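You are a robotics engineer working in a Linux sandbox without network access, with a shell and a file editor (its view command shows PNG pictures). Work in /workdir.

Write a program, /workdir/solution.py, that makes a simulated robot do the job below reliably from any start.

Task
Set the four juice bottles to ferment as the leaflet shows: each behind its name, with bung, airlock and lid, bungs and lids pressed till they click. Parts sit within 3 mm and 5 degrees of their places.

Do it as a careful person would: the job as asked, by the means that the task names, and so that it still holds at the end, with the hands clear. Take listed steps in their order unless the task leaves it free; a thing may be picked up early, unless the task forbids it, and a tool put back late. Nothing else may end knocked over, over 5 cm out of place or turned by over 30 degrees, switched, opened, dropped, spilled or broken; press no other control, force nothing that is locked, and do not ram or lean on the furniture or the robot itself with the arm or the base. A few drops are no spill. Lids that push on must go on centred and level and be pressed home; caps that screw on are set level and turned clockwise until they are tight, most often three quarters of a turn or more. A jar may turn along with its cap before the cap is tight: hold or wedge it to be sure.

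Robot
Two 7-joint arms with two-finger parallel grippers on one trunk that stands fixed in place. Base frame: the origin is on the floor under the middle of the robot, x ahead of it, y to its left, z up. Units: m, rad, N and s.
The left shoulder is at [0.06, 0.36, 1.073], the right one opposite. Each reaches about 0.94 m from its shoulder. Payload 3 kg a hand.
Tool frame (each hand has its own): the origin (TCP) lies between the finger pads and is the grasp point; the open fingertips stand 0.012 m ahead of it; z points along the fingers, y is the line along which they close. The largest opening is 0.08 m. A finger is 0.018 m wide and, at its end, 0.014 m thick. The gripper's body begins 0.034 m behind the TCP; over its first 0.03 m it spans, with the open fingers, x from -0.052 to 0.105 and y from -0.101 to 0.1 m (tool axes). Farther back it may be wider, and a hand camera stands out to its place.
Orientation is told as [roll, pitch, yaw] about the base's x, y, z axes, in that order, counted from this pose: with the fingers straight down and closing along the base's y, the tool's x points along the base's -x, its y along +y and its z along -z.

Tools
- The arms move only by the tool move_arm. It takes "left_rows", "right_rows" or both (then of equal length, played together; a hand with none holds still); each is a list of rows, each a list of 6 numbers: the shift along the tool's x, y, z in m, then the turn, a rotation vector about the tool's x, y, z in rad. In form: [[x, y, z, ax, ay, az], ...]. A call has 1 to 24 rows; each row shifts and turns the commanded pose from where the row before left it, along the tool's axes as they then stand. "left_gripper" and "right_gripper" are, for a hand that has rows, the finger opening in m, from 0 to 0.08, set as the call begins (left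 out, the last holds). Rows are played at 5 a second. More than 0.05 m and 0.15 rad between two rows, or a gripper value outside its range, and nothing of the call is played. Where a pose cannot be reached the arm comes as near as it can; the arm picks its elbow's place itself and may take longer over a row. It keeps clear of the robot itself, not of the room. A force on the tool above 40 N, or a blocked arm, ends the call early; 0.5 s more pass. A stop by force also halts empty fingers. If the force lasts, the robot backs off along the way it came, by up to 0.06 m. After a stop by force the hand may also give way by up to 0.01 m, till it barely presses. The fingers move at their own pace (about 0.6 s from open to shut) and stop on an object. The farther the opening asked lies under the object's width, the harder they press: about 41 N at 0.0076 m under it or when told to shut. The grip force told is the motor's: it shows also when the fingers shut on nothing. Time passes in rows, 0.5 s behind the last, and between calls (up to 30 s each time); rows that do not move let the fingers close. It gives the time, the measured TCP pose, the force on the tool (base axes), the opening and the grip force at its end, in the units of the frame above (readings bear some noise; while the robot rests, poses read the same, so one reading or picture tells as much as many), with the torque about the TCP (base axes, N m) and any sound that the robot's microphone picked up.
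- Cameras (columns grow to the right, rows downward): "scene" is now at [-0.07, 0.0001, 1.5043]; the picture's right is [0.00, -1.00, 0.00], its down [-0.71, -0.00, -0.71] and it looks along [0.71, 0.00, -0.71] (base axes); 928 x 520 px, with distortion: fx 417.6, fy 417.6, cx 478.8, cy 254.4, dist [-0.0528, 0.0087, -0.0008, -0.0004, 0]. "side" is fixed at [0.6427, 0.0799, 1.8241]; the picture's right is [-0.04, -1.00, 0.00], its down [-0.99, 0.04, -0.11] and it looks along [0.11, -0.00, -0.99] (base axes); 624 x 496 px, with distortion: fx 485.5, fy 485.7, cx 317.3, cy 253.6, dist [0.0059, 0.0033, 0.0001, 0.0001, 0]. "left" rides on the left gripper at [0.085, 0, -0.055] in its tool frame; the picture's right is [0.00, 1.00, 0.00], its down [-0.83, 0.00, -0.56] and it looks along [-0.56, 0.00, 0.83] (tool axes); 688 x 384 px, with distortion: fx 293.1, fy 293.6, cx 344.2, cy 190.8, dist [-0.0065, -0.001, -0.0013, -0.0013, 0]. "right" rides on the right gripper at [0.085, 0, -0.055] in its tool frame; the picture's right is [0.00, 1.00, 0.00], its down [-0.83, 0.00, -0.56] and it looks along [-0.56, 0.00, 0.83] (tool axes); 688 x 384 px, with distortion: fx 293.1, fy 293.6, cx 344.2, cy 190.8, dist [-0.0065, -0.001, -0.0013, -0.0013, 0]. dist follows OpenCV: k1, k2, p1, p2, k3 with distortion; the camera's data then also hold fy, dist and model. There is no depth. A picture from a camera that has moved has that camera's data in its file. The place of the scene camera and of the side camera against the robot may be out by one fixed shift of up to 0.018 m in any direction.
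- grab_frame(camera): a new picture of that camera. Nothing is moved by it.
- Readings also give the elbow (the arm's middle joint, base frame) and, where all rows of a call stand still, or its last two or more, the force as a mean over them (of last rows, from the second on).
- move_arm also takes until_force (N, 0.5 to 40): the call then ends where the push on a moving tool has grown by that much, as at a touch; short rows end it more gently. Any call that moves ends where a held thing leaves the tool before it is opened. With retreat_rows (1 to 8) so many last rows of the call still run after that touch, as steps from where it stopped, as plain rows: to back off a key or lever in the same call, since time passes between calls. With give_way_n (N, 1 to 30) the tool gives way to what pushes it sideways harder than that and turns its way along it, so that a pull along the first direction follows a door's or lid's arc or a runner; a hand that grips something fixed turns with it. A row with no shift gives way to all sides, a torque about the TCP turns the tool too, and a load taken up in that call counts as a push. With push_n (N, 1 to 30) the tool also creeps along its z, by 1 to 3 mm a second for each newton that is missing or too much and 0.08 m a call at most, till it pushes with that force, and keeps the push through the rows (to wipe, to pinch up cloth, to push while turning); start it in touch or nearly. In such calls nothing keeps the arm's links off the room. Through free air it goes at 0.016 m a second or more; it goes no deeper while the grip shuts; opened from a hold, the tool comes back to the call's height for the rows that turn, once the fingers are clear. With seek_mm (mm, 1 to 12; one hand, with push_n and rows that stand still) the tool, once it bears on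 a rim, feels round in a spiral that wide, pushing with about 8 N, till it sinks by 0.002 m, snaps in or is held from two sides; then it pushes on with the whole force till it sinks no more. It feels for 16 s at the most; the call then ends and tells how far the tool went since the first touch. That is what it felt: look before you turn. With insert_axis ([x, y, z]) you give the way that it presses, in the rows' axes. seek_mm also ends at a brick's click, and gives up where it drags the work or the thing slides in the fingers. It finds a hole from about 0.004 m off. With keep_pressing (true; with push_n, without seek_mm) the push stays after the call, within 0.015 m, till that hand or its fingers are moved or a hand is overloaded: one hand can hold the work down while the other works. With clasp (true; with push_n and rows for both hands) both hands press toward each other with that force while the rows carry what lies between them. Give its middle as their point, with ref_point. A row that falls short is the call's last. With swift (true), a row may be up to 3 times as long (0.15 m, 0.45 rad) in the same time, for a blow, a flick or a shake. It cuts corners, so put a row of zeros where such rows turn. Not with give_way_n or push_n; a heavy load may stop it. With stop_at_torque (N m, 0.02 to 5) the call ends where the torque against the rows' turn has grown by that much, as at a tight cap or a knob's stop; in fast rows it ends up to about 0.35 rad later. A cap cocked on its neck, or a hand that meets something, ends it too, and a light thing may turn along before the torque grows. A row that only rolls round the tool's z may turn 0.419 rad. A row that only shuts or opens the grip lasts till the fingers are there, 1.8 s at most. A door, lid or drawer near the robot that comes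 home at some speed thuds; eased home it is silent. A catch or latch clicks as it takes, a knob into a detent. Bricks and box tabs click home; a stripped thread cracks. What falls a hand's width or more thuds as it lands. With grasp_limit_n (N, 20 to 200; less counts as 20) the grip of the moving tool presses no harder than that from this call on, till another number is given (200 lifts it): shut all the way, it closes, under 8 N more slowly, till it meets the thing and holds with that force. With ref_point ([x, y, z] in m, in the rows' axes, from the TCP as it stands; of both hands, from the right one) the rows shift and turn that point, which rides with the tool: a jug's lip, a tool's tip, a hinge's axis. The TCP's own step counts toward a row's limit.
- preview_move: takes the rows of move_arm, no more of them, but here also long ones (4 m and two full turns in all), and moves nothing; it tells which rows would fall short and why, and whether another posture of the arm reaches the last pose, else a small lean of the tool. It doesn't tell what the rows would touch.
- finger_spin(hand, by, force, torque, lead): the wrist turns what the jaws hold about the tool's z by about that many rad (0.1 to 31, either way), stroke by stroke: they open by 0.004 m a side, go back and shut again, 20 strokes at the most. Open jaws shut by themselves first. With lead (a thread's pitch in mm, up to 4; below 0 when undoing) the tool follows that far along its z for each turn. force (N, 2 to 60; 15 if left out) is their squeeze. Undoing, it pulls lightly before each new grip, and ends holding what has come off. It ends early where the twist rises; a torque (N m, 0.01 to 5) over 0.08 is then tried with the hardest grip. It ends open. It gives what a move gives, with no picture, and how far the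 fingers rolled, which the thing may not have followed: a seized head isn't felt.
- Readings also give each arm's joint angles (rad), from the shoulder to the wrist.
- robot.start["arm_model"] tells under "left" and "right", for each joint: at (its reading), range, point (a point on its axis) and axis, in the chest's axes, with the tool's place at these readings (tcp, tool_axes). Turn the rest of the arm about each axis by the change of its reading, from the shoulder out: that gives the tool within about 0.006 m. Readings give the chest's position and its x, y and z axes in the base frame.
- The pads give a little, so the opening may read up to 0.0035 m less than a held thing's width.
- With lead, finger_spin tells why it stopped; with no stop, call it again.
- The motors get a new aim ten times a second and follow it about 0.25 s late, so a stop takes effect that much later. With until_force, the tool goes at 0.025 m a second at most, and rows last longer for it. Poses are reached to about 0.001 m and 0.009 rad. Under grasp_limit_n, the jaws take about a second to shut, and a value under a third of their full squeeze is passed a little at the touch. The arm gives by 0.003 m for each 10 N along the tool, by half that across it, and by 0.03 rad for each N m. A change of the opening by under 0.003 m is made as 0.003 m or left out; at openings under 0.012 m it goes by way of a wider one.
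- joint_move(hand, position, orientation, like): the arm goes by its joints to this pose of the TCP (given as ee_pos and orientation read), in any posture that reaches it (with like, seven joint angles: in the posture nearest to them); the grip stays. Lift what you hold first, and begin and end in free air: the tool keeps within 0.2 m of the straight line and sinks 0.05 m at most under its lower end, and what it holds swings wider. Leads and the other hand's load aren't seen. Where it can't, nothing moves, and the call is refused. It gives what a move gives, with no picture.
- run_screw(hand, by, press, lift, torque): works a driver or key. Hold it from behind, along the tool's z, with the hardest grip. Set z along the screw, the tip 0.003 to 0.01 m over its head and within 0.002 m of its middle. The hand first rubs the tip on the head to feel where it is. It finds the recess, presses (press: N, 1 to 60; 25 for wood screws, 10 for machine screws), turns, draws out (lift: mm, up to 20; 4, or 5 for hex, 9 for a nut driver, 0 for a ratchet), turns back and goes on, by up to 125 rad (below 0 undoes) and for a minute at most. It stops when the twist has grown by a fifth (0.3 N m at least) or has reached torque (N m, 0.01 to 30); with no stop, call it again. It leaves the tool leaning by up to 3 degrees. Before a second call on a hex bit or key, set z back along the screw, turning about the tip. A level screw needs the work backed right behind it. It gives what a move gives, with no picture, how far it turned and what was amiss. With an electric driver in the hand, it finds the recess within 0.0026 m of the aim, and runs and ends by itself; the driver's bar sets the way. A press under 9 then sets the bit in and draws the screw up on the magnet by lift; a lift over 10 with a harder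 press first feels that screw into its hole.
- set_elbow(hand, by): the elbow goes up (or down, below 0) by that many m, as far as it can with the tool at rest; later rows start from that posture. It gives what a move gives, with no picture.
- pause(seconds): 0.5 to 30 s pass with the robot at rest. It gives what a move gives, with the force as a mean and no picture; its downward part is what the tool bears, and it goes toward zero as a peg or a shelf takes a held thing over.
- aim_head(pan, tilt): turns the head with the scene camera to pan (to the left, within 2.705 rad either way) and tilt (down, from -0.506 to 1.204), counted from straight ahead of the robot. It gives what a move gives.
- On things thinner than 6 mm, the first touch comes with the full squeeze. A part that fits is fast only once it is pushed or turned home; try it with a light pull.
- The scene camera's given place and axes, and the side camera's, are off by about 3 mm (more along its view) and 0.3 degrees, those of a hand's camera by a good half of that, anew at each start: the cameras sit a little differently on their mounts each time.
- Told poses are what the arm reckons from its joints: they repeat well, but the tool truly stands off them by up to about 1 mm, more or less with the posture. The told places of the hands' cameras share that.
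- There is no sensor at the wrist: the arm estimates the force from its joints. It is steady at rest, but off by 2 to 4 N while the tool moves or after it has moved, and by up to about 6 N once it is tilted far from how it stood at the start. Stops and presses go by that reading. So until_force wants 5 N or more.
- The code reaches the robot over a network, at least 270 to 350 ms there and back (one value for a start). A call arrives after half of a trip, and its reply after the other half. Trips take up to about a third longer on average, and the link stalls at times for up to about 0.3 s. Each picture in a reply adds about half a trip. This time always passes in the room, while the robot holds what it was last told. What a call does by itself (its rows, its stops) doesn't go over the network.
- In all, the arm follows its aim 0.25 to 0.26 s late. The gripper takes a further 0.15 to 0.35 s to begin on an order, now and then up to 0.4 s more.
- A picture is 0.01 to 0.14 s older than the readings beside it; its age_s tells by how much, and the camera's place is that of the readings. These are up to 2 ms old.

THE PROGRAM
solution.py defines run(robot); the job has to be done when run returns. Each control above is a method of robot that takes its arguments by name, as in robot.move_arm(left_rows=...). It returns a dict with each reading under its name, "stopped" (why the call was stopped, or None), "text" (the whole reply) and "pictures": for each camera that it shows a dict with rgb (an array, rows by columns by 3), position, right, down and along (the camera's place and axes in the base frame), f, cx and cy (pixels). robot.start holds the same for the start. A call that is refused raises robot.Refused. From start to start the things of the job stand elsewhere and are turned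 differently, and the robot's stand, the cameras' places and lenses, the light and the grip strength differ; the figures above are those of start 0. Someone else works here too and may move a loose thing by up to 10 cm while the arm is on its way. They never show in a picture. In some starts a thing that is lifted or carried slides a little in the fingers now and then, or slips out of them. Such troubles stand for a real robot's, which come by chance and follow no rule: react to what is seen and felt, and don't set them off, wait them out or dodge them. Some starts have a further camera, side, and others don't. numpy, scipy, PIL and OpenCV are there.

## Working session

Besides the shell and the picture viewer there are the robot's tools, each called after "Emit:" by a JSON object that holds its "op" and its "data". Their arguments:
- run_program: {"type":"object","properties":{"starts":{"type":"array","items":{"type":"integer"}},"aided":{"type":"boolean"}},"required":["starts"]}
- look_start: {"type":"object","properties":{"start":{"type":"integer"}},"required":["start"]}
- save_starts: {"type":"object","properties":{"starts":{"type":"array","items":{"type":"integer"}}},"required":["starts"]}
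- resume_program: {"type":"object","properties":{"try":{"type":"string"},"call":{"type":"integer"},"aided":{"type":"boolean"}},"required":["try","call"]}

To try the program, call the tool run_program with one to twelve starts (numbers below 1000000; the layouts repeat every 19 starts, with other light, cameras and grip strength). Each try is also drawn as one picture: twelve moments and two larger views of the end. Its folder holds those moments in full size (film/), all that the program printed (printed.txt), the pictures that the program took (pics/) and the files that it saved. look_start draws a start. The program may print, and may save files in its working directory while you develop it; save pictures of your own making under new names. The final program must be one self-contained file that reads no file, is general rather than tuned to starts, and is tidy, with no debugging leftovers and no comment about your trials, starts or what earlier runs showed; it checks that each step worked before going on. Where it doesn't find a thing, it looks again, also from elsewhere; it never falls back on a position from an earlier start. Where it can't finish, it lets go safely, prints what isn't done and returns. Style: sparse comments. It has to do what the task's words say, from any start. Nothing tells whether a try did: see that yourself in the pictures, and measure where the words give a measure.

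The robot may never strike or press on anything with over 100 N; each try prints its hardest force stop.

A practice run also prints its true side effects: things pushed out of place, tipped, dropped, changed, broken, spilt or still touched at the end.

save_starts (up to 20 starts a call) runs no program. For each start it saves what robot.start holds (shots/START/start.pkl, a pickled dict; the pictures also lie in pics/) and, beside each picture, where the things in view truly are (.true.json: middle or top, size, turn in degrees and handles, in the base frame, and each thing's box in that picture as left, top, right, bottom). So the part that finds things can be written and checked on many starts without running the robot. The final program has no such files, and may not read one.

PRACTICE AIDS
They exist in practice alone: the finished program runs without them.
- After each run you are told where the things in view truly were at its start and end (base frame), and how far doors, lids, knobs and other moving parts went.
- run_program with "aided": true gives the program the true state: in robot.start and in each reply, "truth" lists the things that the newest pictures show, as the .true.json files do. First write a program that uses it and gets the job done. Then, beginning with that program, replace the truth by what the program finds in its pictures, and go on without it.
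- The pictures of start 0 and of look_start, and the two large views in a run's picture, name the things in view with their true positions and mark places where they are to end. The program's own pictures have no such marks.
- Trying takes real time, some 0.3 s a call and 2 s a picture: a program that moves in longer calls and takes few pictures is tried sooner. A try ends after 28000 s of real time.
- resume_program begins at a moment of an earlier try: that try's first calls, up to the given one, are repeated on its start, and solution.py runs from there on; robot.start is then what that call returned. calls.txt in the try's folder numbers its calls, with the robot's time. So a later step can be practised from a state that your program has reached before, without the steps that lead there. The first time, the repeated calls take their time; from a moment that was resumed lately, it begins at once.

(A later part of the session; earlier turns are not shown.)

Emit:
{"op": "run_program", "data": {"starts": [200,201,202,203,204,205,206,207,208,209,211,214], "aided": true}}

```text
start 200: the program ran to its end; ended at 737 s after 380 calls; force stops 0; side effects: none; picture: runs/015_start200/film.png
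truly, at the start (base frame, m): oak bottle stand middle [0.699, -0.002, 0.742], turned -8.0 degrees; apple juice bottle middle [0.736, 0.358, 0.803], turned 137.0 degrees; clear airlock middle [0.619, -0.34, 0.769], turned -91.0 degrees; pear juice bottle middle [0.643, 0.307, 0.803], turned -74.0 degrees; clear airlock middle [0.682, -0.341, 0.769], turned -91.0 degrees; plum juice bottle middle [0.761, 0.241, 0.803], turned -74.0 degrees; clear airlock middle [0.745, -0.342, 0.769], turned -91.0 degrees; cherry juice bottle middle [0.669, 0.215, 0.803], turned -74.0 degrees; clear airlock middle [0.808, -0.342, 0.769], turned -91.0 degrees; bored bung middle [0.636, -0.2, 0.741], turned 141.0 degrees; white airlock lid middle [0.626, -0.291, 0.735], turned 80.0 degrees; bored bung middle [0.684, -0.217, 0.741], turned -91.0 degrees; white airlock lid middle [0.683, -0.279, 0.735], turned -91.0 degrees; bored bung middle [0.747, -0.218, 0.741], turned -91.0 degrees; white airlock lid middle [0.746, -0.28, 0.735], turned -91.0 degrees; bored bung middle [0.81, -0.218, 0.741], turned -91.0 degrees
truly, at the end (base frame, m): oak bottle stand middle [0.699, -0.002, 0.742], turned -8.0 degrees; apple juice bottle middle [0.586, 0.012, 0.805], turned 107.0 degrees; clear airlock middle [0.661, 0.003, 0.911], turned -111.0 degrees; pear juice bottle middle [0.66, 0.003, 0.805], turned -95.0 degrees; clear airlock middle [0.812, -0.017, 0.911], turned 89.0 degrees; plum juice bottle middle [0.736, -0.006, 0.805], turned -94.0 degrees; clear airlock middle [0.586, 0.013, 0.911], turned -51.0 degrees; cherry juice bottle middle [0.812, -0.017, 0.805], turned -94.0 degrees; clear airlock middle [0.736, -0.006, 0.911], turned -61.0 degrees; bored bung middle [0.812, -0.017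, 0.881], turned -60.0 degrees; white airlock lid middle [0.586, 0.013, 0.947], turned 70.0 degrees; bored bung middle [0.66, 0.003, 0.881], turned -119.0 degrees; white airlock lid middle [0.661, 0.003, 0.947], turned -151.0 degrees; bored bung middle [0.736, -0.006, 0.881], turned -90.0 degrees; white airlock lid middle [0.736, -0.006, 0.947], turned -101.0 degrees; bored bung middle [0.586, 0.012, 0.881], turned -81.0 degrees
All four bottles are set to ferment.
[380 737s] end, real 1182 s

start 201: the program ran to its end; ended at 930 s after 450 calls; force stops 0; side effects: none; picture: runs/015_start201/film.png
truly, at the start (base frame, m): oak bottle stand middle [0.73, 0.163, 0.742], turned 175.0 degrees; apple juice bottle middle [0.699, 0.401, 0.803], turned -83.0 degrees; clear airlock middle [0.605, -0.284, 0.769], turned -90.0 degrees; pear juice bottle middle [0.585, 0.384, 0.803], turned 140.0 degrees; clear airlock middle [0.668, -0.285, 0.769], turned -90.0 degrees; plum juice bottle middle [0.711, 0.305, 0.803], turned -83.0 degrees; clear airlock middle [0.731, -0.286, 0.769], turned -90.0 degrees; cherry juice bottle middle [0.603, 0.298, 0.803], turned 103.0 degrees; clear airlock middle [0.794, -0.286, 0.769], turned -90.0 degrees; bored bung middle [0.606, -0.16, 0.741], turned -90.0 degrees; white airlock lid middle [0.605, -0.222, 0.735], turned -90.0 degrees; bored bung middle [0.669, -0.161, 0.741], turned -90.0 degrees; white airlock lid middle [0.668, -0.223, 0.735], turned -90.0 degrees; bored bung middle [0.732, -0.162, 0.741], turned -90.0 degrees; white airlock lid middle [0.731, -0.224, 0.735], turned -90.0 degrees; bored bung middle [0.795, -0.162, 0.741], turned -90.0 degrees
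truly, at the end (base frame, m): oak bottle stand middle [0.73, 0.163, 0.742], turned 175.0 degrees; apple juice bottle middle [0.844, 0.153, 0.805], turned -163.0 degrees; clear airlock middle [0.768, 0.159, 0.911], turned -101.0 degrees; pear juice bottle middle [0.768, 0.159, 0.805], turned 121.0 degrees; clear airlock middle [0.693, 0.166, 0.911], turned 89.0 degrees; plum juice bottle middle [0.692, 0.166, 0.805], turned -101.0 degrees; clear airlock middle [0.618, 0.173, 0.911], turned -172.0 degrees; cherry juice bottle middle [0.617, 0.172, 0.805], turned 94.0 degrees; clear airlock middle [0.844, 0.153, 0.911], turned -152.0 degrees; bored bung middle [0.844, 0.153, 0.881], turned -82.0 degrees; white airlock lid middle [0.844, 0.153, 0.947], turned -61.0 degrees; bored bung middle [0.692, 0.166, 0.881], turned -110.0 degrees; white airlock lid middle [0.768, 0.159, 0.947], turned 80.0 degrees; bored bung middle [0.617, 0.172, 0.881], turned -75.0 degrees; white airlock lid middle [0.618, 0.173, 0.947], turned 156.0 degrees; bored bung middle [0.768, 0.159, 0.881], turned 3.0 degrees
Looking again: the part slipped out
All four bottles are set to ferment.
[450 930s] end, real 1382 s

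start 202: the program ran to its end; ended at 963 s after 476 calls; force stops 0; side effects: none; picture: runs/015_start202/film.png
truly, at the start (base frame, m): oak bottle stand middle [0.755, 0.041, 0.742], turned -157.0 degrees; apple juice bottle middle [0.736, 0.409, 0.803], turned -59.0 degrees; clear airlock middle [0.714, -0.242, 0.743], turned -179.0 degrees; pear juice bottle middle [0.649, 0.37, 0.803], turned -72.0 degrees; clear airlock middle [0.731, -0.297, 0.769], turned -90.0 degrees; plum juice bottle middle [0.77, 0.309, 0.803], turned -72.0 degrees; clear airlock middle [0.794, -0.297, 0.769], turned -90.0 degrees; cherry juice bottle middle [0.679, 0.279, 0.803], turned -72.0 degrees; clear airlock middle [0.857, -0.297, 0.769], turned -90.0 degrees; bored bung middle [0.668, -0.173, 0.741], turned -90.0 degrees; white airlock lid middle [0.646, -0.216, 0.735], turned -87.0 degrees; bored bung middle [0.731, -0.173, 0.741], turned -90.0 degrees; white airlock lid middle [0.747, -0.234, 0.735], turned -92.0 degrees; bored bung middle [0.794, -0.173, 0.741], turned -90.0 degrees; white airlock lid middle [0.794, -0.235, 0.735], turned -90.0 degrees; bored bung middle [0.857, -0.173, 0.741], turned -90.0 degrees
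truly, at the end (base frame, m): oak bottle stand middle [0.755, 0.041, 0.742], turned -157.0 degrees; apple juice bottle middle [0.861, 0.086, 0.805], turned -18.0 degrees; clear airlock middle [0.651, -0.003, 0.911], turned -115.0 degrees; pear juice bottle middle [0.791, 0.056, 0.805], turned -11.0 degrees; clear airlock middle [0.72, 0.027, 0.911], turned -71.0 degrees; plum juice bottle middle [0.721, 0.027, 0.805], turned -102.0 degrees; clear airlock middle [0.861, 0.086, 0.911], turned -10.0 degrees; cherry juice bottle middle [0.651, -0.003, 0.805], turned -92.0 degrees; clear airlock middle [0.791, 0.056, 0.911], turned -21.0 degrees; bored bung middle [0.861, 0.086, 0.881], turned -98.0 degrees; white airlock lid middle [0.861, 0.086, 0.947], turned -87.0 degrees; bored bung middle [0.721, 0.027, 0.881], turned -112.0 degrees; white airlock lid middle [0.791, 0.056, 0.947], turned 148.0 degrees; bored bung middle [0.791, 0.056, 0.881], turned -7.0 degrees; white airlock lid middle [0.72, 0.027, 0.947], turned -100.0 degrees; bored bung middle [0.651, -0.003, 0.881], turned 109.0 degrees
Looking again: the airlock has moved
Looking again: the airlock has slid in the fingers
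All four bottles are set to ferment.
[476 963s] end, real 1431 s

start 203: the program ran to its end; ended at 744 s after 390 calls; force stops 0; side effects: none; picture: runs/015_start203/film.png
truly, at the start (base frame, m): oak bottle stand middle [0.685, -0.087, 0.742], turned 40.0 degrees; apple juice bottle middle [0.743, 0.291, 0.803], turned -93.0 degrees; clear airlock middle [0.569, -0.359, 0.735], turned -129.0 degrees; pear juice bottle middle [0.647, 0.297, 0.803], turned -93.0 degrees; clear airlock middle [0.681, -0.397, 0.769], turned -90.0 degrees; plum juice bottle middle [0.737, 0.195, 0.803], turned -93.0 degrees; clear airlock middle [0.744, -0.397, 0.769], turned -90.0 degrees; cherry juice bottle middle [0.626, 0.187, 0.803], turned 132.0 degrees; clear airlock middle [0.807, -0.397, 0.769], turned -90.0 degrees; bored bung middle [0.604, -0.254, 0.741], turned 82.0 degrees; white airlock lid middle [0.618, -0.335, 0.735], turned -90.0 degrees; bored bung middle [0.681, -0.273, 0.741], turned -90.0 degrees; white airlock lid middle [0.681, -0.335, 0.735], turned -90.0 degrees; bored bung middle [0.744, -0.273, 0.741], turned -90.0 degrees; white airlock lid middle [0.744, -0.335, 0.735], turned -90.0 degrees; bored bung middle [0.807, -0.273, 0.741], turned -90.0 degrees
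truly, at the end (base frame, m): oak bottle stand middle [0.685, -0.087, 0.742], turned 40.0 degrees; apple juice bottle middle [0.598, -0.161, 0.805], turned -123.0 degrees; clear airlock middle [0.773, -0.014, 0.911], turned -112.0 degrees; pear juice bottle middle [0.656, -0.112, 0.805], turned -122.0 degrees; clear airlock middle [0.598, -0.162, 0.911], turned -70.0 degrees; plum juice bottle middle [0.714, -0.063, 0.805], turned -74.0 degrees; clear airlock middle [0.657, -0.112, 0.911], turned -70.0 degrees; cherry juice bottle middle [0.773, -0.014, 0.805], turned 123.0 degrees; clear airlock middle [0.715, -0.063, 0.911], turned -70.0 degrees; bored bung middle [0.656, -0.112, 0.881], turned 139.0 degrees; white airlock lid middle [0.598, -0.162, 0.947], turned -110.0 degrees; bored bung middle [0.714, -0.063, 0.881], turned -43.0 degrees; white airlock lid middle [0.657, -0.112, 0.947], turned -110.0 degrees; bored bung middle [0.598, -0.161, 0.881], turned -99.0 degrees; white airlock lid middle [0.715, -0.063, 0.947], turned -80.0 degrees; bored bung middle [0.773, -0.014, 0.881], turned -18.0 degrees
All four bottles are set to ferment.
[390 744s] end, real 1136 s

start 204: the program ran to its end; ended at 846 s after 411 calls; force stops 0; side effects: none; picture: runs/015_start204/film.png
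truly, at the start (base frame, m): oak bottle stand middle [0.761, 0.0, 0.742], turned -107.0 degrees; apple juice bottle middle [0.792, 0.322, 0.803], turned -167.0 degrees; clear airlock middle [0.665, -0.329, 0.769], turned -93.0 degrees; pear juice bottle middle [0.68, 0.332, 0.803], turned -87.0 degrees; clear airlock middle [0.728, -0.332, 0.769], turned -93.0 degrees; plum juice bottle middle [0.78, 0.24, 0.803], turned -87.0 degrees; clear airlock middle [0.791, -0.335, 0.769], turned -93.0 degrees; cherry juice bottle middle [0.685, 0.236, 0.803], turned -87.0 degrees; clear airlock middle [0.854, -0.338, 0.769], turned -93.0 degrees; bored bung middle [0.687, -0.21, 0.741], turned -12.0 degrees; white airlock lid middle [0.668, -0.267, 0.735], turned -93.0 degrees; bored bung middle [0.734, -0.208, 0.741], turned -93.0 degrees; white airlock lid middle [0.731, -0.27, 0.735], turned -93.0 degrees; bored bung middle [0.797, -0.211, 0.741], turned -93.0 degrees; white airlock lid middle [0.803, -0.273, 0.735], turned -9.0 degrees; bored bung middle [0.86, -0.214, 0.741], turned -93.0 degrees
truly, at the end (base frame, m): oak bottle stand middle [0.761, 0.0, 0.742], turned -107.0 degrees; apple juice bottle middle [0.795, 0.11, 0.805], turned 173.0 degrees; clear airlock middle [0.795, 0.11, 0.911], turned -4.0 degrees; pear juice bottle middle [0.772, 0.037, 0.805], turned -177.0 degrees; clear airlock middle [0.772, 0.037, 0.911], turned 117.0 degrees; plum juice bottle middle [0.749, -0.036, 0.805], turned -107.0 degrees; clear airlock middle [0.749, -0.036, 0.911], turned -63.0 degrees; cherry juice bottle middle [0.727, -0.11, 0.805], turned 103.0 degrees; clear airlock middle [0.727, -0.11, 0.911], turned -74.0 degrees; bored bung middle [0.749, -0.036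, 0.881], turned -6.0 degrees; white airlock lid middle [0.795, 0.11, 0.947], turned 67.0 degrees; bored bung middle [0.727, -0.11, 0.881], turned -123.0 degrees; white airlock lid middle [0.772, 0.037, 0.947], turned 37.0 degrees; bored bung middle [0.795, 0.11, 0.881], turned -170.0 degrees; white airlock lid middle [0.749, -0.036, 0.947], turned -8.0 degrees; bored bung middle [0.772, 0.037, 0.881], turned -42.0 degrees
Looking again: the part slipped out
All four bottles are set to ferment.
[411 846s] end, real 1295 s

start 205: the program ran to its end; ended at 824 s after 412 calls; force stops 0; side effects: none; picture: runs/015_start205/film.png
truly, at the start (base frame, m): oak bottle stand middle [0.75, -0.117, 0.742], turned 19.0 degrees; apple juice bottle middle [0.787, 0.256, 0.803], turned -1.0 degrees; clear airlock middle [0.647, -0.393, 0.769], turned -89.0 degrees; pear juice bottle middle [0.683, 0.296, 0.803], turned -112.0 degrees; clear airlock middle [0.71, -0.392, 0.769], turned -89.0 degrees; plum juice bottle middle [0.714, 0.158, 0.803], turned -97.0 degrees; clear airlock middle [0.773, -0.391, 0.769], turned -89.0 degrees; cherry juice bottle middle [0.646, 0.208, 0.803], turned -112.0 degrees; clear airlock middle [0.836, -0.39, 0.769], turned -89.0 degrees; bored bung middle [0.645, -0.269, 0.741], turned -89.0 degrees; white airlock lid middle [0.646, -0.331, 0.735], turned -89.0 degrees; bored bung middle [0.707, -0.253, 0.741], turned -178.0 degrees; white airlock lid middle [0.709, -0.33, 0.735], turned -89.0 degrees; bored bung middle [0.771, -0.267, 0.741], turned -89.0 degrees; white airlock lid middle [0.772, -0.329, 0.735], turned -89.0 degrees; bored bung middle [0.834, -0.266, 0.741], turned -89.0 degrees
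truly, at the end (base frame, m): oak bottle stand middle [0.75, -0.117, 0.742], turned 20.0 degrees; apple juice bottle middle [0.642, -0.155, 0.805], turned -30.0 degrees; clear airlock middle [0.713, -0.13, 0.911], turned -29.0 degrees; pear juice bottle middle [0.713, -0.13, 0.805], turned 68.0 degrees; clear airlock middle [0.858, -0.078, 0.911], turned 101.0 degrees; plum juice bottle middle [0.787, -0.105, 0.805], turned -78.0 degrees; clear airlock middle [0.642, -0.155, 0.911], turned -69.0 degrees; cherry juice bottle middle [0.858, -0.078, 0.805], turned -112.0 degrees; clear airlock middle [0.787, -0.105, 0.911], turned -70.0 degrees; bored bung middle [0.858, -0.078, 0.881], turned 141.0 degrees; white airlock lid middle [0.858, -0.078, 0.947], turned 121.0 degrees; bored bung middle [0.713, -0.13, 0.881], turned 126.0 degrees; white airlock lid middle [0.787, -0.105, 0.947], turned 0.0 degrees; bored bung middle [0.787, -0.105, 0.881], turned -40.0 degrees; white airlock lid middle [0.642, -0.155, 0.947], turned -109.0 degrees; bored bung middle [0.642, -0.155, 0.881], turned -30.0 degrees
Looking again: stopped in row 7 (right hand): the arm was blocked; the commanded pose is now the measured one
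All four bottles are set to ferment.
[412 824s] end, real 1255 s

start 206: the program ran to its end; ended at 830 s after 403 calls; force stops 0; side effects: none; picture: runs/015_start206/film.png
truly, at the start (base frame, m): oak bottle stand middle [0.731, 0.049, 0.742], turned 42.0 degrees; apple juice bottle middle [0.755, 0.405, 0.803], turned -78.0 degrees; clear airlock middle [0.641, -0.276, 0.769], turned -92.0 degrees; pear juice bottle middle [0.661, 0.386, 0.803], turned -78.0 degrees; clear airlock middle [0.68, -0.323, 0.735], turned 157.0 degrees; plum juice bottle middle [0.774, 0.311, 0.803], turned -78.0 degrees; clear airlock middle [0.767, -0.28, 0.769], turned -92.0 degrees; cherry juice bottle middle [0.694, 0.285, 0.803], turned -151.0 degrees; clear airlock middle [0.83, -0.282, 0.769], turned -92.0 degrees; bored bung middle [0.645, -0.152, 0.741], turned -92.0 degrees; white airlock lid middle [0.643, -0.214, 0.735], turned -92.0 degrees; bored bung middle [0.708, -0.154, 0.741], turned -92.0 degrees; white airlock lid middle [0.706, -0.216, 0.735], turned -92.0 degrees; bored bung middle [0.77, -0.156, 0.741], turned -92.0 degrees; white airlock lid middle [0.769, -0.218, 0.735], turned -92.0 degrees; bored bung middle [0.833, -0.158, 0.741], turned -92.0 degrees
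truly, at the end (base frame, m): oak bottle stand middle [0.731, 0.049, 0.742], turned 42.0 degrees; apple juice bottle middle [0.646, -0.028, 0.805], turned -108.0 degrees; clear airlock middle [0.817, 0.125, 0.911], turned -119.0 degrees; pear juice bottle middle [0.704, 0.023, 0.805], turned -108.0 degrees; clear airlock middle [0.76, 0.075, 0.911], turned -36.0 degrees; plum juice bottle middle [0.759, 0.074, 0.805], turned -98.0 degrees; clear airlock middle [0.704, 0.023, 0.911], turned -143.0 degrees; cherry juice bottle middle [0.817, 0.126, 0.805], turned 130.0 degrees; clear airlock middle [0.646, -0.029, 0.911], turned -93.0 degrees; bored bung middle [0.817, 0.126, 0.881], turned -52.0 degrees; white airlock lid middle [0.817, 0.125, 0.947], turned -59.0 degrees; bored bung middle [0.759, 0.074, 0.881], turned 118.0 degrees; white airlock lid middle [0.646, -0.029, 0.947], turned -101.0 degrees; bored bung middle [0.704, 0.023, 0.881], turned -22.0 degrees; white airlock lid middle [0.704, 0.023, 0.947], turned -101.0 degrees; bored bung middle [0.646, -0.028, 0.881], turned -131.0 degrees
All four bottles are set to ferment.
[403 830s] end, real 1285 s

start 207: the program ran to its end; ended at 817 s after 410 calls; force stops 0; side effects: none; picture: runs/015_start207/film.png
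truly, at the start (base frame, m): oak bottle stand middle [0.736, 0.069, 0.742], turned -136.0 degrees; apple juice bottle middle [0.702, 0.423, 0.803], turned -77.0 degrees; clear airlock middle [0.617, -0.247, 0.769], turned -90.0 degrees; pear juice bottle middle [0.609, 0.401, 0.803], turned -77.0 degrees; clear airlock middle [0.68, -0.247, 0.769], turned -90.0 degrees; plum juice bottle middle [0.713, 0.337, 0.803], turned 125.0 degrees; clear airlock middle [0.744, -0.247, 0.769], turned -90.0 degrees; cherry juice bottle middle [0.631, 0.307, 0.803], turned -77.0 degrees; clear airlock middle [0.806, -0.247, 0.769], turned -90.0 degrees; bored bung middle [0.618, -0.123, 0.741], turned -90.0 degrees; white airlock lid middle [0.618, -0.185, 0.735], turned -90.0 degrees; bored bung middle [0.681, -0.123, 0.741], turned -90.0 degrees; white airlock lid middle [0.681, -0.185, 0.735], turned -90.0 degrees; bored bung middle [0.744, -0.123, 0.741], turned -90.0 degrees; white airlock lid middle [0.743, -0.185, 0.735], turned -90.0 degrees; bored bung middle [0.799, -0.11, 0.741], turned 106.0 degrees
truly, at the end (base frame, m): oak bottle stand middle [0.736, 0.069, 0.742], turned -136.0 degrees; apple juice bottle middle [0.818, 0.147, 0.805], turned -164.0 degrees; clear airlock middle [0.763, 0.095, 0.911], turned -119.0 degrees; pear juice bottle middle [0.763, 0.095, 0.805], turned -96.0 degrees; clear airlock middle [0.655, -0.01, 0.911], turned -72.0 degrees; plum juice bottle middle [0.708, 0.042, 0.805], turned 95.0 degrees; clear airlock middle [0.818, 0.147, 0.911], turned -64.0 degrees; cherry juice bottle middle [0.655, -0.01, 0.805], turned -97.0 degrees; clear airlock middle [0.708, 0.042, 0.911], turned -69.0 degrees; bored bung middle [0.818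, 0.147, 0.881], turned 91.0 degrees; white airlock lid middle [0.818, 0.147, 0.947], turned -72.0 degrees; bored bung middle [0.763, 0.095, 0.881], turned -69.0 degrees; white airlock lid middle [0.655, -0.01, 0.947], turned -140.0 degrees; bored bung middle [0.655, -0.01, 0.881], turned -130.0 degrees; white airlock lid middle [0.708, 0.042, 0.947], turned -97.0 degrees; bored bung middle [0.708, 0.042, 0.881], turned 109.0 degrees
All four bottles are set to ferment.
[410 817s] end, real 1254 s

start 208: the program ran to its end; ended at 1120 s after 541 calls; force stops 0; side effects: none; picture: runs/015_start208/film.png
truly, at the start (base frame, m): oak bottle stand middle [0.703, 0.092, 0.742], turned 164.0 degrees; apple juice bottle middle [0.69, 0.394, 0.803], turned 67.0 degrees; clear airlock middle [0.618, -0.297, 0.769], turned -90.0 degrees; pear juice bottle middle [0.584, 0.406, 0.803], turned -87.0 degrees; clear airlock middle [0.681, -0.297, 0.769], turned -90.0 degrees; plum juice bottle middle [0.693, 0.299, 0.803], turned -180.0 degrees; clear airlock middle [0.718, -0.341, 0.735], turned 153.0 degrees; cherry juice bottle middle [0.589, 0.31, 0.803], turned -87.0 degrees; clear airlock middle [0.807, -0.297, 0.769], turned -90.0 degrees; bored bung middle [0.618, -0.173, 0.741], turned -90.0 degrees; white airlock lid middle [0.618, -0.235, 0.735], turned -90.0 degrees; bored bung middle [0.681, -0.173, 0.741], turned -90.0 degrees; white airlock lid middle [0.681, -0.235, 0.735], turned -90.0 degrees; bored bung middle [0.744, -0.173, 0.741], turned -90.0 degrees; white airlock lid middle [0.744, -0.235, 0.735], turned -90.0 degrees; bored bung middle [0.816, -0.166, 0.741], turned 88.0 degrees
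truly, at the end (base frame, m): oak bottle stand middle [0.703, 0.092, 0.742], turned 164.0 degrees; apple juice bottle middle [0.812, 0.062, 0.805], turned -23.0 degrees; clear airlock middle [0.665, 0.102, 0.911], turned 39.0 degrees; pear juice bottle middle [0.739, 0.082, 0.805], turned -77.0 degrees; clear airlock middle [0.811, 0.062, 0.911], turned 129.0 degrees; plum juice bottle middle [0.666, 0.102, 0.805], turned 170.0 degrees; clear airlock middle [0.739, 0.082, 0.911], turned 66.0 degrees; cherry juice bottle middle [0.593, 0.124, 0.805], turned -97.0 degrees; clear airlock middle [0.593, 0.124, 0.911], turned 180.0 degrees; bored bung middle [0.812, 0.062, 0.881], turned -92.0 degrees; white airlock lid middle [0.593, 0.124, 0.947], turned -40.0 degrees; bored bung middle [0.593, 0.124, 0.881], turned -68.0 degrees; white airlock lid middle [0.811, 0.062, 0.947], turned 60.0 degrees; bored bung middle [0.666, 0.102, 0.881], turned -69.0 degrees; white airlock lid middle [0.665, 0.102, 0.947], turned -88.0 degrees; bored bung middle [0.739, 0.082, 0.881], turned 89.0 degrees
Looking again: the part slipped out
Looking again: the airlock has slid in the fingers
Looking again: the airlock is not where it was
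Looking again: the lid has moved
Looking again: the lid has moved
Looking again: the part slipped out
All four bottles are set to ferment.
[541 1120s] end, real 1576 s

start 209: the program ran to its end; ended at 837 s after 415 calls; force stops 0; side effects: none; picture: runs/015_start209/film.png
truly, at the start (base frame, m): oak bottle stand middle [0.746, 0.046, 0.742], turned -135.0 degrees; apple juice bottle middle [0.76, 0.385, 0.803], turned -97.0 degrees; clear airlock middle [0.667, -0.286, 0.769], turned -84.0 degrees; pear juice bottle middle [0.664, 0.397, 0.803], turned -97.0 degrees; clear airlock middle [0.738, -0.338, 0.735], turned 7.0 degrees; plum juice bottle middle [0.748, 0.26, 0.803], turned -104.0 degrees; clear airlock middle [0.792, -0.273, 0.769], turned -84.0 degrees; cherry juice bottle middle [0.652, 0.302, 0.803], turned -97.0 degrees; clear airlock middle [0.855, -0.266, 0.769], turned -84.0 degrees; bored bung middle [0.654, -0.162, 0.741], turned -84.0 degrees; white airlock lid middle [0.66, -0.224, 0.735], turned -84.0 degrees; bored bung middle [0.717, -0.156, 0.741], turned -84.0 degrees; white airlock lid middle [0.72, -0.207, 0.735], turned -9.0 degrees; bored bung middle [0.795, -0.147, 0.741], turned 37.0 degrees; white airlock lid middle [0.786, -0.211, 0.735], turned -84.0 degrees; bored bung middle [0.859, -0.141, 0.741], turned -61.0 degrees
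truly, at the end (base frame, m): oak bottle stand middle [0.746, 0.046, 0.742], turned -135.0 degrees; apple juice bottle middle [0.827, 0.125, 0.805], turned -157.0 degrees; clear airlock middle [0.773, 0.072, 0.911], turned 95.0 degrees; pear juice bottle middle [0.773, 0.072, 0.805], turned -118.0 degrees; clear airlock middle [0.719, 0.018, 0.911], turned -160.0 degrees; plum juice bottle middle [0.719, 0.018, 0.805], turned -124.0 degrees; clear airlock middle [0.828, 0.125, 0.911], turned -54.0 degrees; cherry juice bottle middle [0.665, -0.035, 0.805], turned -118.0 degrees; clear airlock middle [0.664, -0.034, 0.911], turned -65.0 degrees; bored bung middle [0.827, 0.125, 0.881], turned -57.0 degrees; white airlock lid middle [0.828, 0.125, 0.947], turned -124.0 degrees; bored bung middle [0.719, 0.018, 0.881], turned -36.0 degrees; white airlock lid middle [0.773, 0.072, 0.947], turned 141.0 degrees; bored bung middle [0.773, 0.072, 0.881], turned 104.0 degrees; white airlock lid middle [0.719, 0.018, 0.947], turned -104.0 degrees; bored bung middle [0.665, -0.035, 0.881], turned -136.0 degrees
All four bottles are set to ferment.
[415 837s] end, real 1316 s

start 211: the program ran to its end; ended at 806 s after 411 calls; force stops 0; side effects: none; picture: runs/015_start211/film.png
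truly, at the start (base frame, m): oak bottle stand middle [0.717, 0.028, 0.742], turned 0.0 degrees; apple juice bottle middle [0.677, 0.303, 0.803], turned -88.0 degrees; clear airlock middle [0.605, -0.387, 0.769], turned -89.0 degrees; pear juice bottle middle [0.564, 0.314, 0.803], turned -1.0 degrees; clear airlock middle [0.668, -0.386, 0.769], turned -89.0 degrees; plum juice bottle middle [0.68, 0.207, 0.803], turned -88.0 degrees; clear airlock middle [0.731, -0.385, 0.769], turned -89.0 degrees; cherry juice bottle middle [0.584, 0.204, 0.803], turned -88.0 degrees; clear airlock middle [0.794, -0.384, 0.769], turned -89.0 degrees; bored bung middle [0.603, -0.263, 0.741], turned -89.0 degrees; white airlock lid middle [0.604, -0.325, 0.735], turned -89.0 degrees; bored bung middle [0.666, -0.262, 0.741], turned -89.0 degrees; white airlock lid middle [0.667, -0.324, 0.735], turned -89.0 degrees; bored bung middle [0.718, -0.258, 0.741], turned -159.0 degrees; white airlock lid middle [0.73, -0.323, 0.735], turned -89.0 degrees; bored bung middle [0.784, -0.242, 0.741], turned -144.0 degrees
truly, at the end (base frame, m): oak bottle stand middle [0.717, 0.028, 0.742], turned 0.0 degrees; apple juice bottle middle [0.604, 0.029, 0.805], turned -109.0 degrees; clear airlock middle [0.831, 0.028, 0.911], turned -148.0 degrees; pear juice bottle middle [0.68, 0.029, 0.805], turned -21.0 degrees; clear airlock middle [0.603, 0.029, 0.911], turned -50.0 degrees; plum juice bottle middle [0.755, 0.029, 0.805], turned -108.0 degrees; clear airlock middle [0.68, 0.029, 0.911], turned -90.0 degrees; cherry juice bottle middle [0.831, 0.028, 0.805], turned -8.0 degrees; clear airlock middle [0.755, 0.029, 0.911], turned -108.0 degrees; bored bung middle [0.604, 0.029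, 0.881], turned -94.0 degrees; white airlock lid middle [0.603, 0.029, 0.947], turned -89.0 degrees; bored bung middle [0.831, 0.028, 0.881], turned 72.0 degrees; white airlock lid middle [0.831, 0.028, 0.947], turned 61.0 degrees; bored bung middle [0.68, 0.029, 0.881], turned 172.0 degrees; white airlock lid middle [0.68, 0.029, 0.947], turned -40.0 degrees; bored bung middle [0.755, 0.029, 0.881], turned -64.0 degrees
Looking again: the bung is not where it was
All four bottles are set to ferment.
[411 806s] end, real 1254 s

start 214: the program ran to its end; ended at 786 s after 386 calls; force stops 0; side effects: none; picture: runs/015_start214/film.png
truly, at the start (base frame, m): oak bottle stand middle [0.729, -0.111, 0.742], turned -6.0 degrees; apple juice bottle middle [0.757, 0.3, 0.803], turned 4.0 degrees; clear airlock middle [0.618, -0.397, 0.769], turned -90.0 degrees; pear juice bottle middle [0.645, 0.304, 0.803], turned -103.0 degrees; clear airlock middle [0.681, -0.397, 0.769], turned -90.0 degrees; plum juice bottle middle [0.718, 0.189, 0.803], turned -103.0 degrees; clear airlock middle [0.744, -0.397, 0.769], turned -90.0 degrees; cherry juice bottle middle [0.624, 0.21, 0.803], turned -103.0 degrees; clear airlock middle [0.807, -0.397, 0.769], turned -90.0 degrees; bored bung middle [0.618, -0.273, 0.741], turned -90.0 degrees; white airlock lid middle [0.618, -0.335, 0.735], turned -90.0 degrees; bored bung middle [0.681, -0.273, 0.741], turned -90.0 degrees; white airlock lid middle [0.681, -0.335, 0.735], turned -90.0 degrees; bored bung middle [0.757, -0.272, 0.741], turned 66.0 degrees; white airlock lid middle [0.744, -0.335, 0.735], turned -90.0 degrees; bored bung middle [0.807, -0.273, 0.741], turned -90.0 degrees
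truly, at the end (base frame, m): oak bottle stand middle [0.729, -0.111, 0.742], turned -6.0 degrees; apple juice bottle middle [0.615, -0.098, 0.805], turned -35.0 degrees; clear airlock middle [0.692, -0.106, 0.911], turned -90.0 degrees; pear juice bottle middle [0.691, -0.107, 0.805], turned -53.0 degrees; clear airlock middle [0.841, -0.123, 0.911], turned 70.0 degrees; plum juice bottle middle [0.766, -0.115, 0.805], turned 177.0 degrees; clear airlock middle [0.615, -0.098, 0.911], turned -59.0 degrees; cherry juice bottle middle [0.841, -0.123, 0.805], turned -142.0 degrees; clear airlock middle [0.766, -0.114, 0.911], turned -140.0 degrees; bored bung middle [0.841, -0.123, 0.881], turned 51.0 degrees; white airlock lid middle [0.841, -0.123, 0.947], turned 30.0 degrees; bored bung middle [0.691, -0.107, 0.881], turned -88.0 degrees; white airlock lid middle [0.692, -0.106, 0.947], turned -140.0 degrees; bored bung middle [0.766, -0.115, 0.881], turned -5.0 degrees; white airlock lid middle [0.615, -0.098, 0.947], turned -99.0 degrees; bored bung middle [0.615, -0.098, 0.881], turned -89.0 degrees
All four bottles are set to ferment.
[386 786s] end, real 1212 s
```

```bash
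cd /workdir; grep -E "TROUBLE|!! move|NOT HOME|SILENT|BLOCKED|SLID|GONE|BUG|thud" runs/015_*/notes.txt | sed 's/.notes.txt//' | cut -c10-250
```

```text
start201:[88 178s] !! move_arm stopped in row 4 (left hand): the held thing left the tool; the commanded pose is now the measured one  [([0.7111, 0.3052, 0.9184], [0.012, 0.49, 0.079, 1.791, -0.045, 0.866, 0.108])]
start201:[88 178s] TROUBLE the part slipped out
start202:[196 387s] TROUBLE the airlock has moved
start202:[235 473s]   SLID airlock e0.39 [-12.2  -0.   18.1] pitch -11.4 w 0.029 err [  2.2   2.2 -12.7] tilt 90
start202:[235 473s] TROUBLE the airlock has slid in the fingers
start204:[204 429s] !! move_arm stopped in row 5 (right hand): the held thing left the tool; the commanded pose is now the measured one  [([0.6651, -0.3294, 0.8405], [-0.023, 0.548, 0.188, 1.951, -0.878, 0.853, -0.941])]
start204:[204 429s] TROUBLE the part slipped out
start204:[217 454s]   GONE socket None 6 e0.22 f0.01 s4.0 moved [0. 0. 0.] dz -2.9 tilt 0 err ?
start205:[112 238s] !! move_arm stopped in row 7 (right hand): the arm was blocked; the commanded pose is now the measured one  [([0.8343, -0.2672, 0.7592], [0.206, 1.101, -0.07, 1.206, -0.382, 0.693, 1.33])]
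start205:[112 238s] TROUBLE stopped in row 7 (right hand): the arm was blocked; the commanded pose is now the measured one
start208:[251 518s] !! move_arm stopped in row 10 (right hand): the held thing left the tool; the commanded pose is now the measured one  [([0.7137, -0.0343, 0.9377], [0.363, 0.7, 0.134, 1.395, -0.106, 1.044, 0.058])]
start208:[251 518s] heard thud
start208:[251 518s] TROUBLE the part slipped out
start208:[288 598s]   SLID airlock e0.47 [-16.8   0.   12.9] pitch -9.7 w 0.029 err [ -2.6   4.1 -13.9] tilt 90
start208:[288 598s] TROUBLE the airlock has slid in the fingers
start208:[312 653s]   GONE airlock None 1 e0.13 f0.00 s0.9 moved [0. 0. 0.] dz 8.0 tilt 90 err ?
start208:[312 653s] TROUBLE the airlock is not where it was
start208:[377 794s] TROUBLE the lid has moved
start208:[393 831s] TROUBLE the lid has moved
start208:[466 975s] !! move_arm stopped in row 4 (right hand): the held thing left the tool; the commanded pose is now the measured one  [([0.744, -0.2342, 0.7907], [0.326, 0.838, -0.171, 1.571, 0.199, 0.756, -0.632])]
start208:[466 975s] TROUBLE the part slipped out
start211:[102 199s]   GONE bung None 1 e0.11 f0.79 s1.0 moved [0. 0. 0.] dz -1.4 tilt 0 err [-24.7  16.5   0. ] tilt 0
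start211:[102 199s] TROUBLE the bung is not where it was
start211:[177 352s]   SLID bung e0.47 [17.2 -0.  -9.7] pitch 29.9 w 0.0243 err [-11.3   0.2   8.3] tilt 0
start211:[181 360s]   SLID bung e0.56 [-17.4   0.    9.7] pitch -29.9 w 0.0243 err [-0.6 -0.6 -0.2] tilt 30
start214:[385 778s]   GONE bung 0 6 e0.26 f0.91 s0.4 moved [0. 0. 0.] dz 0.6 tilt 0 err [-0.5  0.2 -0. ] tilt 0
start214:[385 778s]   GONE bung 1 6 e0.30 f0.80 s1.3 moved [0. 0. 0.] dz 0.7 tilt 0 err [ 0.1 -0.1 -0. ] tilt 0
```

```bash
cd /workdir; n=$(grep -n "blocked" runs/015_start205/notes.txt | head -1 | cut -d: -f1); sed -n "$((n-8)),$((n+6))p" runs/015_start205/notes.txt | cut -c1-300; echo; n=$(grep -n "TROUBLE" runs/015_start202/notes.txt | head -1 | cut -d: -f1); sed -n "$((n-4)),$((n+26))p" runs/015_start202/notes.txt | cut -c1-200
```

```text
[98 205s]   hold bottle e0.43 [-0. -0. -0.] pitch -0.0 w 0.0296 err [-0.4  0.2 -0.7] tilt 0
[98 205s]   stand e0.49 s0.96 [0.  0.1] err [-0.7  0.1  0.5] tilt 0
[100 211s]   lower True 2 left -0.4 F [ 3.8 -0.2 -2.4]
[103 215s]   see bottle 0 1 e0.45 f0.96 s0.8 moved [0.4 0.7 0.4] dz -0.2 tilt 0 err [-0.4  0.2 -0. ] tilt 0
[103 215s] JOB bung right 3 True cost 2.7 [ 836.4 -266.6  756.9] tilt 20 20 head -50 20 open 0.044
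[107 229s]   see bung None 1 e0.70 f0.98 s1.0 moved [-2.3 -0.8  0. ] dz -0.4 tilt 0 err [ 0.  -1.4  0. ] tilt 0
[110 234s]   see bung None 1 e0.81 f0.40 s0.0 moved [0. 0. 0.] dz -0.1 tilt 0 err [ 0.  -1.4  0. ] tilt 0
[110 234s]   see bung None 2 e0.71 f0.98 s1.0 moved [ 0. -0.  0.] dz -0.5 tilt 0 err [ 0.1 -1.5  0. ] tilt 0
[112 238s] !! move_arm stopped in row 7 (right hand): the arm was blocked; the commanded pose is now the measured one  [([0.8343, -0.2672, 0.7592], [0.206, 1.101, -0.07, 1.206, -0.382, 0.693, 1.33])]
[112 238s] TROUBLE stopped in row 7 (right hand): the arm was blocked; the commanded pose is now the measured one
[126 264s] CHART 6 5s stand (array([ 751. , -115.6]), np.float64(20.2)) missing [0, 0, 0, 0] stacked 4 []
[126 264s] JOB bung right 3 True cost 3.0 [ 646.4 -269.9  756.9] tilt -20 -20 head -40 -170 open 0.044
[129 278s]   see bung None 1 e0.70 f0.98 s1.0 moved [-0.9 -0.5  0. ] dz -0.1 tilt 0 err [ 0.5 -1.4  0. ] tilt 0
[132 283s]   see bung None 1 e0.64 f0.98 s1.0 moved [0.2 0.1 0. ] dz -0.7 tilt 0 err [ 0.7 -1.3  0. ] tilt 0
[132 283s]   see bung None 2 e0.65 f0.99 s2.0 moved [-0.1  0.   0. ] dz -0.5 tilt 0 err [ 0.6 -1.3  0. ] tilt 0

[191 378s]   press [3, 17, 0]
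[194 382s]   see bung 0 1 e0.66 f0.98 s1.0 moved [-0.1 -0.1 -0.5] dz 1.2 tilt 0 err [ 0.1  0.6 -0. ] tilt 0
[194 382s] JOB airlock right 2 True cost 7.0 [ 713.7 -210.2  753. ] tilt -40 50 head 91 -20 open 0.044
[196 387s]   see airlock None 1 e0.53 f0.99 s1.0 moved [-14.   -1.5  -8. ] dz 0.0 tilt 90 err [ 0.3  0.2 -8. ] tilt 90
[196 387s] TROUBLE the airlock has moved
[211 415s] CHART 6 4s stand (array([754.9,  41.1]), np.float64(22.6)) missing [0, 0, 0, 0] stacked 8 [('airlock', array([ 700.2, -240.4,  743. ]), array([-0.2, 10. ,  0. ]))]
[211 415s] JOB airlock right None True cost 13.3 [ 699.9 -229.4  752.9] tilt -30 -30 head 121 30 open 0.057
[214 430s]   see airlock None 1 e0.54 f0.99 s1.0 moved [ 0.5 -1.4  0. ] dz 0.0 tilt 90 err [ 0.7  0.3 -0. ] tilt 90
[217 436s]   see airlock None 1 e0.53 f0.99 s1.0 moved [-0.5 -0.8  0. ] dz 0.0 tilt 90 err [ 0.2 -0.5  0. ] tilt 90
[217 436s]   see airlock None 2 e0.52 f1.00 s2.0 moved [ 0.1  0.3 -0.1] dz 0.0 tilt 90 err [ 0.3 -0.3 -0. ] tilt 90
[225 455s]   see airlock None 1 e0.42 f0.98 s1.0 moved [-1.9  2.   0. ] dz 0.0 tilt 90 err [0.9 3.4 0. ] tilt 90
[225 455s] JOB airlock right 0 True cost 1.6 [ 676.3 -392.   738.7] tilt -25 65 head 30 130 open 0.044
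[227 458s]   see airlock None 1 e0.48 f0.98 s1.0 moved [-1.6 -1.3 -0. ] dz 0.0 tilt 90 err [-0.7  2.2 -0. ] tilt 90
[230 464s]   see airlock None 1 e0.37 f0.98 s1.0 moved [-0.4 -0.1 -0. ] dz 0.0 tilt 90 err [-1.1  2.  -0. ] tilt 90
[230 464s]   see airlock None 2 e0.40 f0.98 s2.0 moved [ 0.1  0.1 -0. ] dz 0.0 tilt 90 err [-1.   2.1 -0. ] tilt 90
[235 473s]   SLID airlock e0.39 [-12.2  -0.   18.1] pitch -11.4 w 0.029 err [  2.2   2.2 -12.7] tilt 90
[235 473s] TROUBLE the airlock has slid in the fingers
[238 481s]   lower True 2 left -1.4 F [-1.2  2.8  0.7]
[254 509s] CHART 6 5s stand (array([755.1,  40.9]), np.float64(22.6)) missing [0, 0, 0, 0] stacked 8 [('airlock', array([ 655.6, -402.3,  735. ]), array([8.5, 5.3, 0. ]))]
[254 509s] JOB airlock right 0 True cost 5.1 [ 671.8 -392.3  738.7] tilt -25 65 head 32 130 open 0.044
[257 522s]   see airlock None 1 e0.50 f0.97 s1.0 moved [-0.9 -0.2 -0. ] dz 0.0 tilt 90 err [-1.3  2.6  0. ] tilt 90
[260 527s]   see airlock None 1 e0.35 f0.99 s1.0 moved [ 0.1 -1.  -0. ] dz 0.0 tilt 90 err [-1.2  1.5 -0. ] tilt 90
[260 527s]   see airlock None 2 e0.36 f0.98 s2.0 moved [ 1.1  1.2 -0. ] dz 0.0 tilt 90 err [-0.1  2.8 -0. ] tilt 90
[265 536s]   hold airlock e0.20 [0.3 0.  0.2] pitch -0.0 w 0.0289 err [1.7 1.1 0.2] tilt 90
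[267 544s] !! set_elbow None short []
[269 545s]   hold airlock e0.43 [ 0.5 -0.   0.2] pitch 0.0 w 0.0289 err [-0.4 -0.4  1.4] tilt 0
[269 545s]   see bung 0 1 e0.57 f0.71 s0.5 moved [-0.4 -0.1 -0. ] dz 0.3 tilt 0 err [-0.1  0.7 -0. ] tilt 0
[272 550s]   hold airlock e0.44 [ 0.  0. -0.] pitch -0.0 w 0.0289 err [0.1 0.2 0.6] tilt 0
[272 550s]   see bung 0 1 e0.52 f0.96 s0.8 moved [ 0.5 -1.  -0. ] dz 0.2 tilt 0 err [ 0.4 -0.3 -0. ] tilt 0
[272 550s]   see bung 0 2 e0.48 f0.89 s1.3 moved [-0.4  0.5 -0. ] dz 0.2 tilt 0 err [-0.   0.2 -0. ] tilt 0
[274 555s]   lower True 2 left 1.3 F [-3.7  0.9  4.6]
```

```bash
cd /workdir; ls; wc -l src/*.py; cat dev/build.sh; ls runs 2>/dev/null | tail -5
```

```text
dev
old
pics
runs
shots
solution.py
src
start0
   364 src/a_base.py
   358 src/b2_chart.py
   226 src/b_vision.py
   450 src/c_plan.py
   125 src/d_arm.py
   322 src/e_task.py
   157 src/z_aided.py
   174 src/z_log.py
    38 src/z_mess.py
  2214 total
cd /workdir/src; cat a_base.py b_vision.py b2_chart.py c_plan.py d_arm.py e_task.py $@ > ../solution.py; cd ..; python3 -c "import solution" && wc -l solution.py; rm -rf __pycache__
015_start207
015_start208
015_start209
015_start211
015_start214
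```

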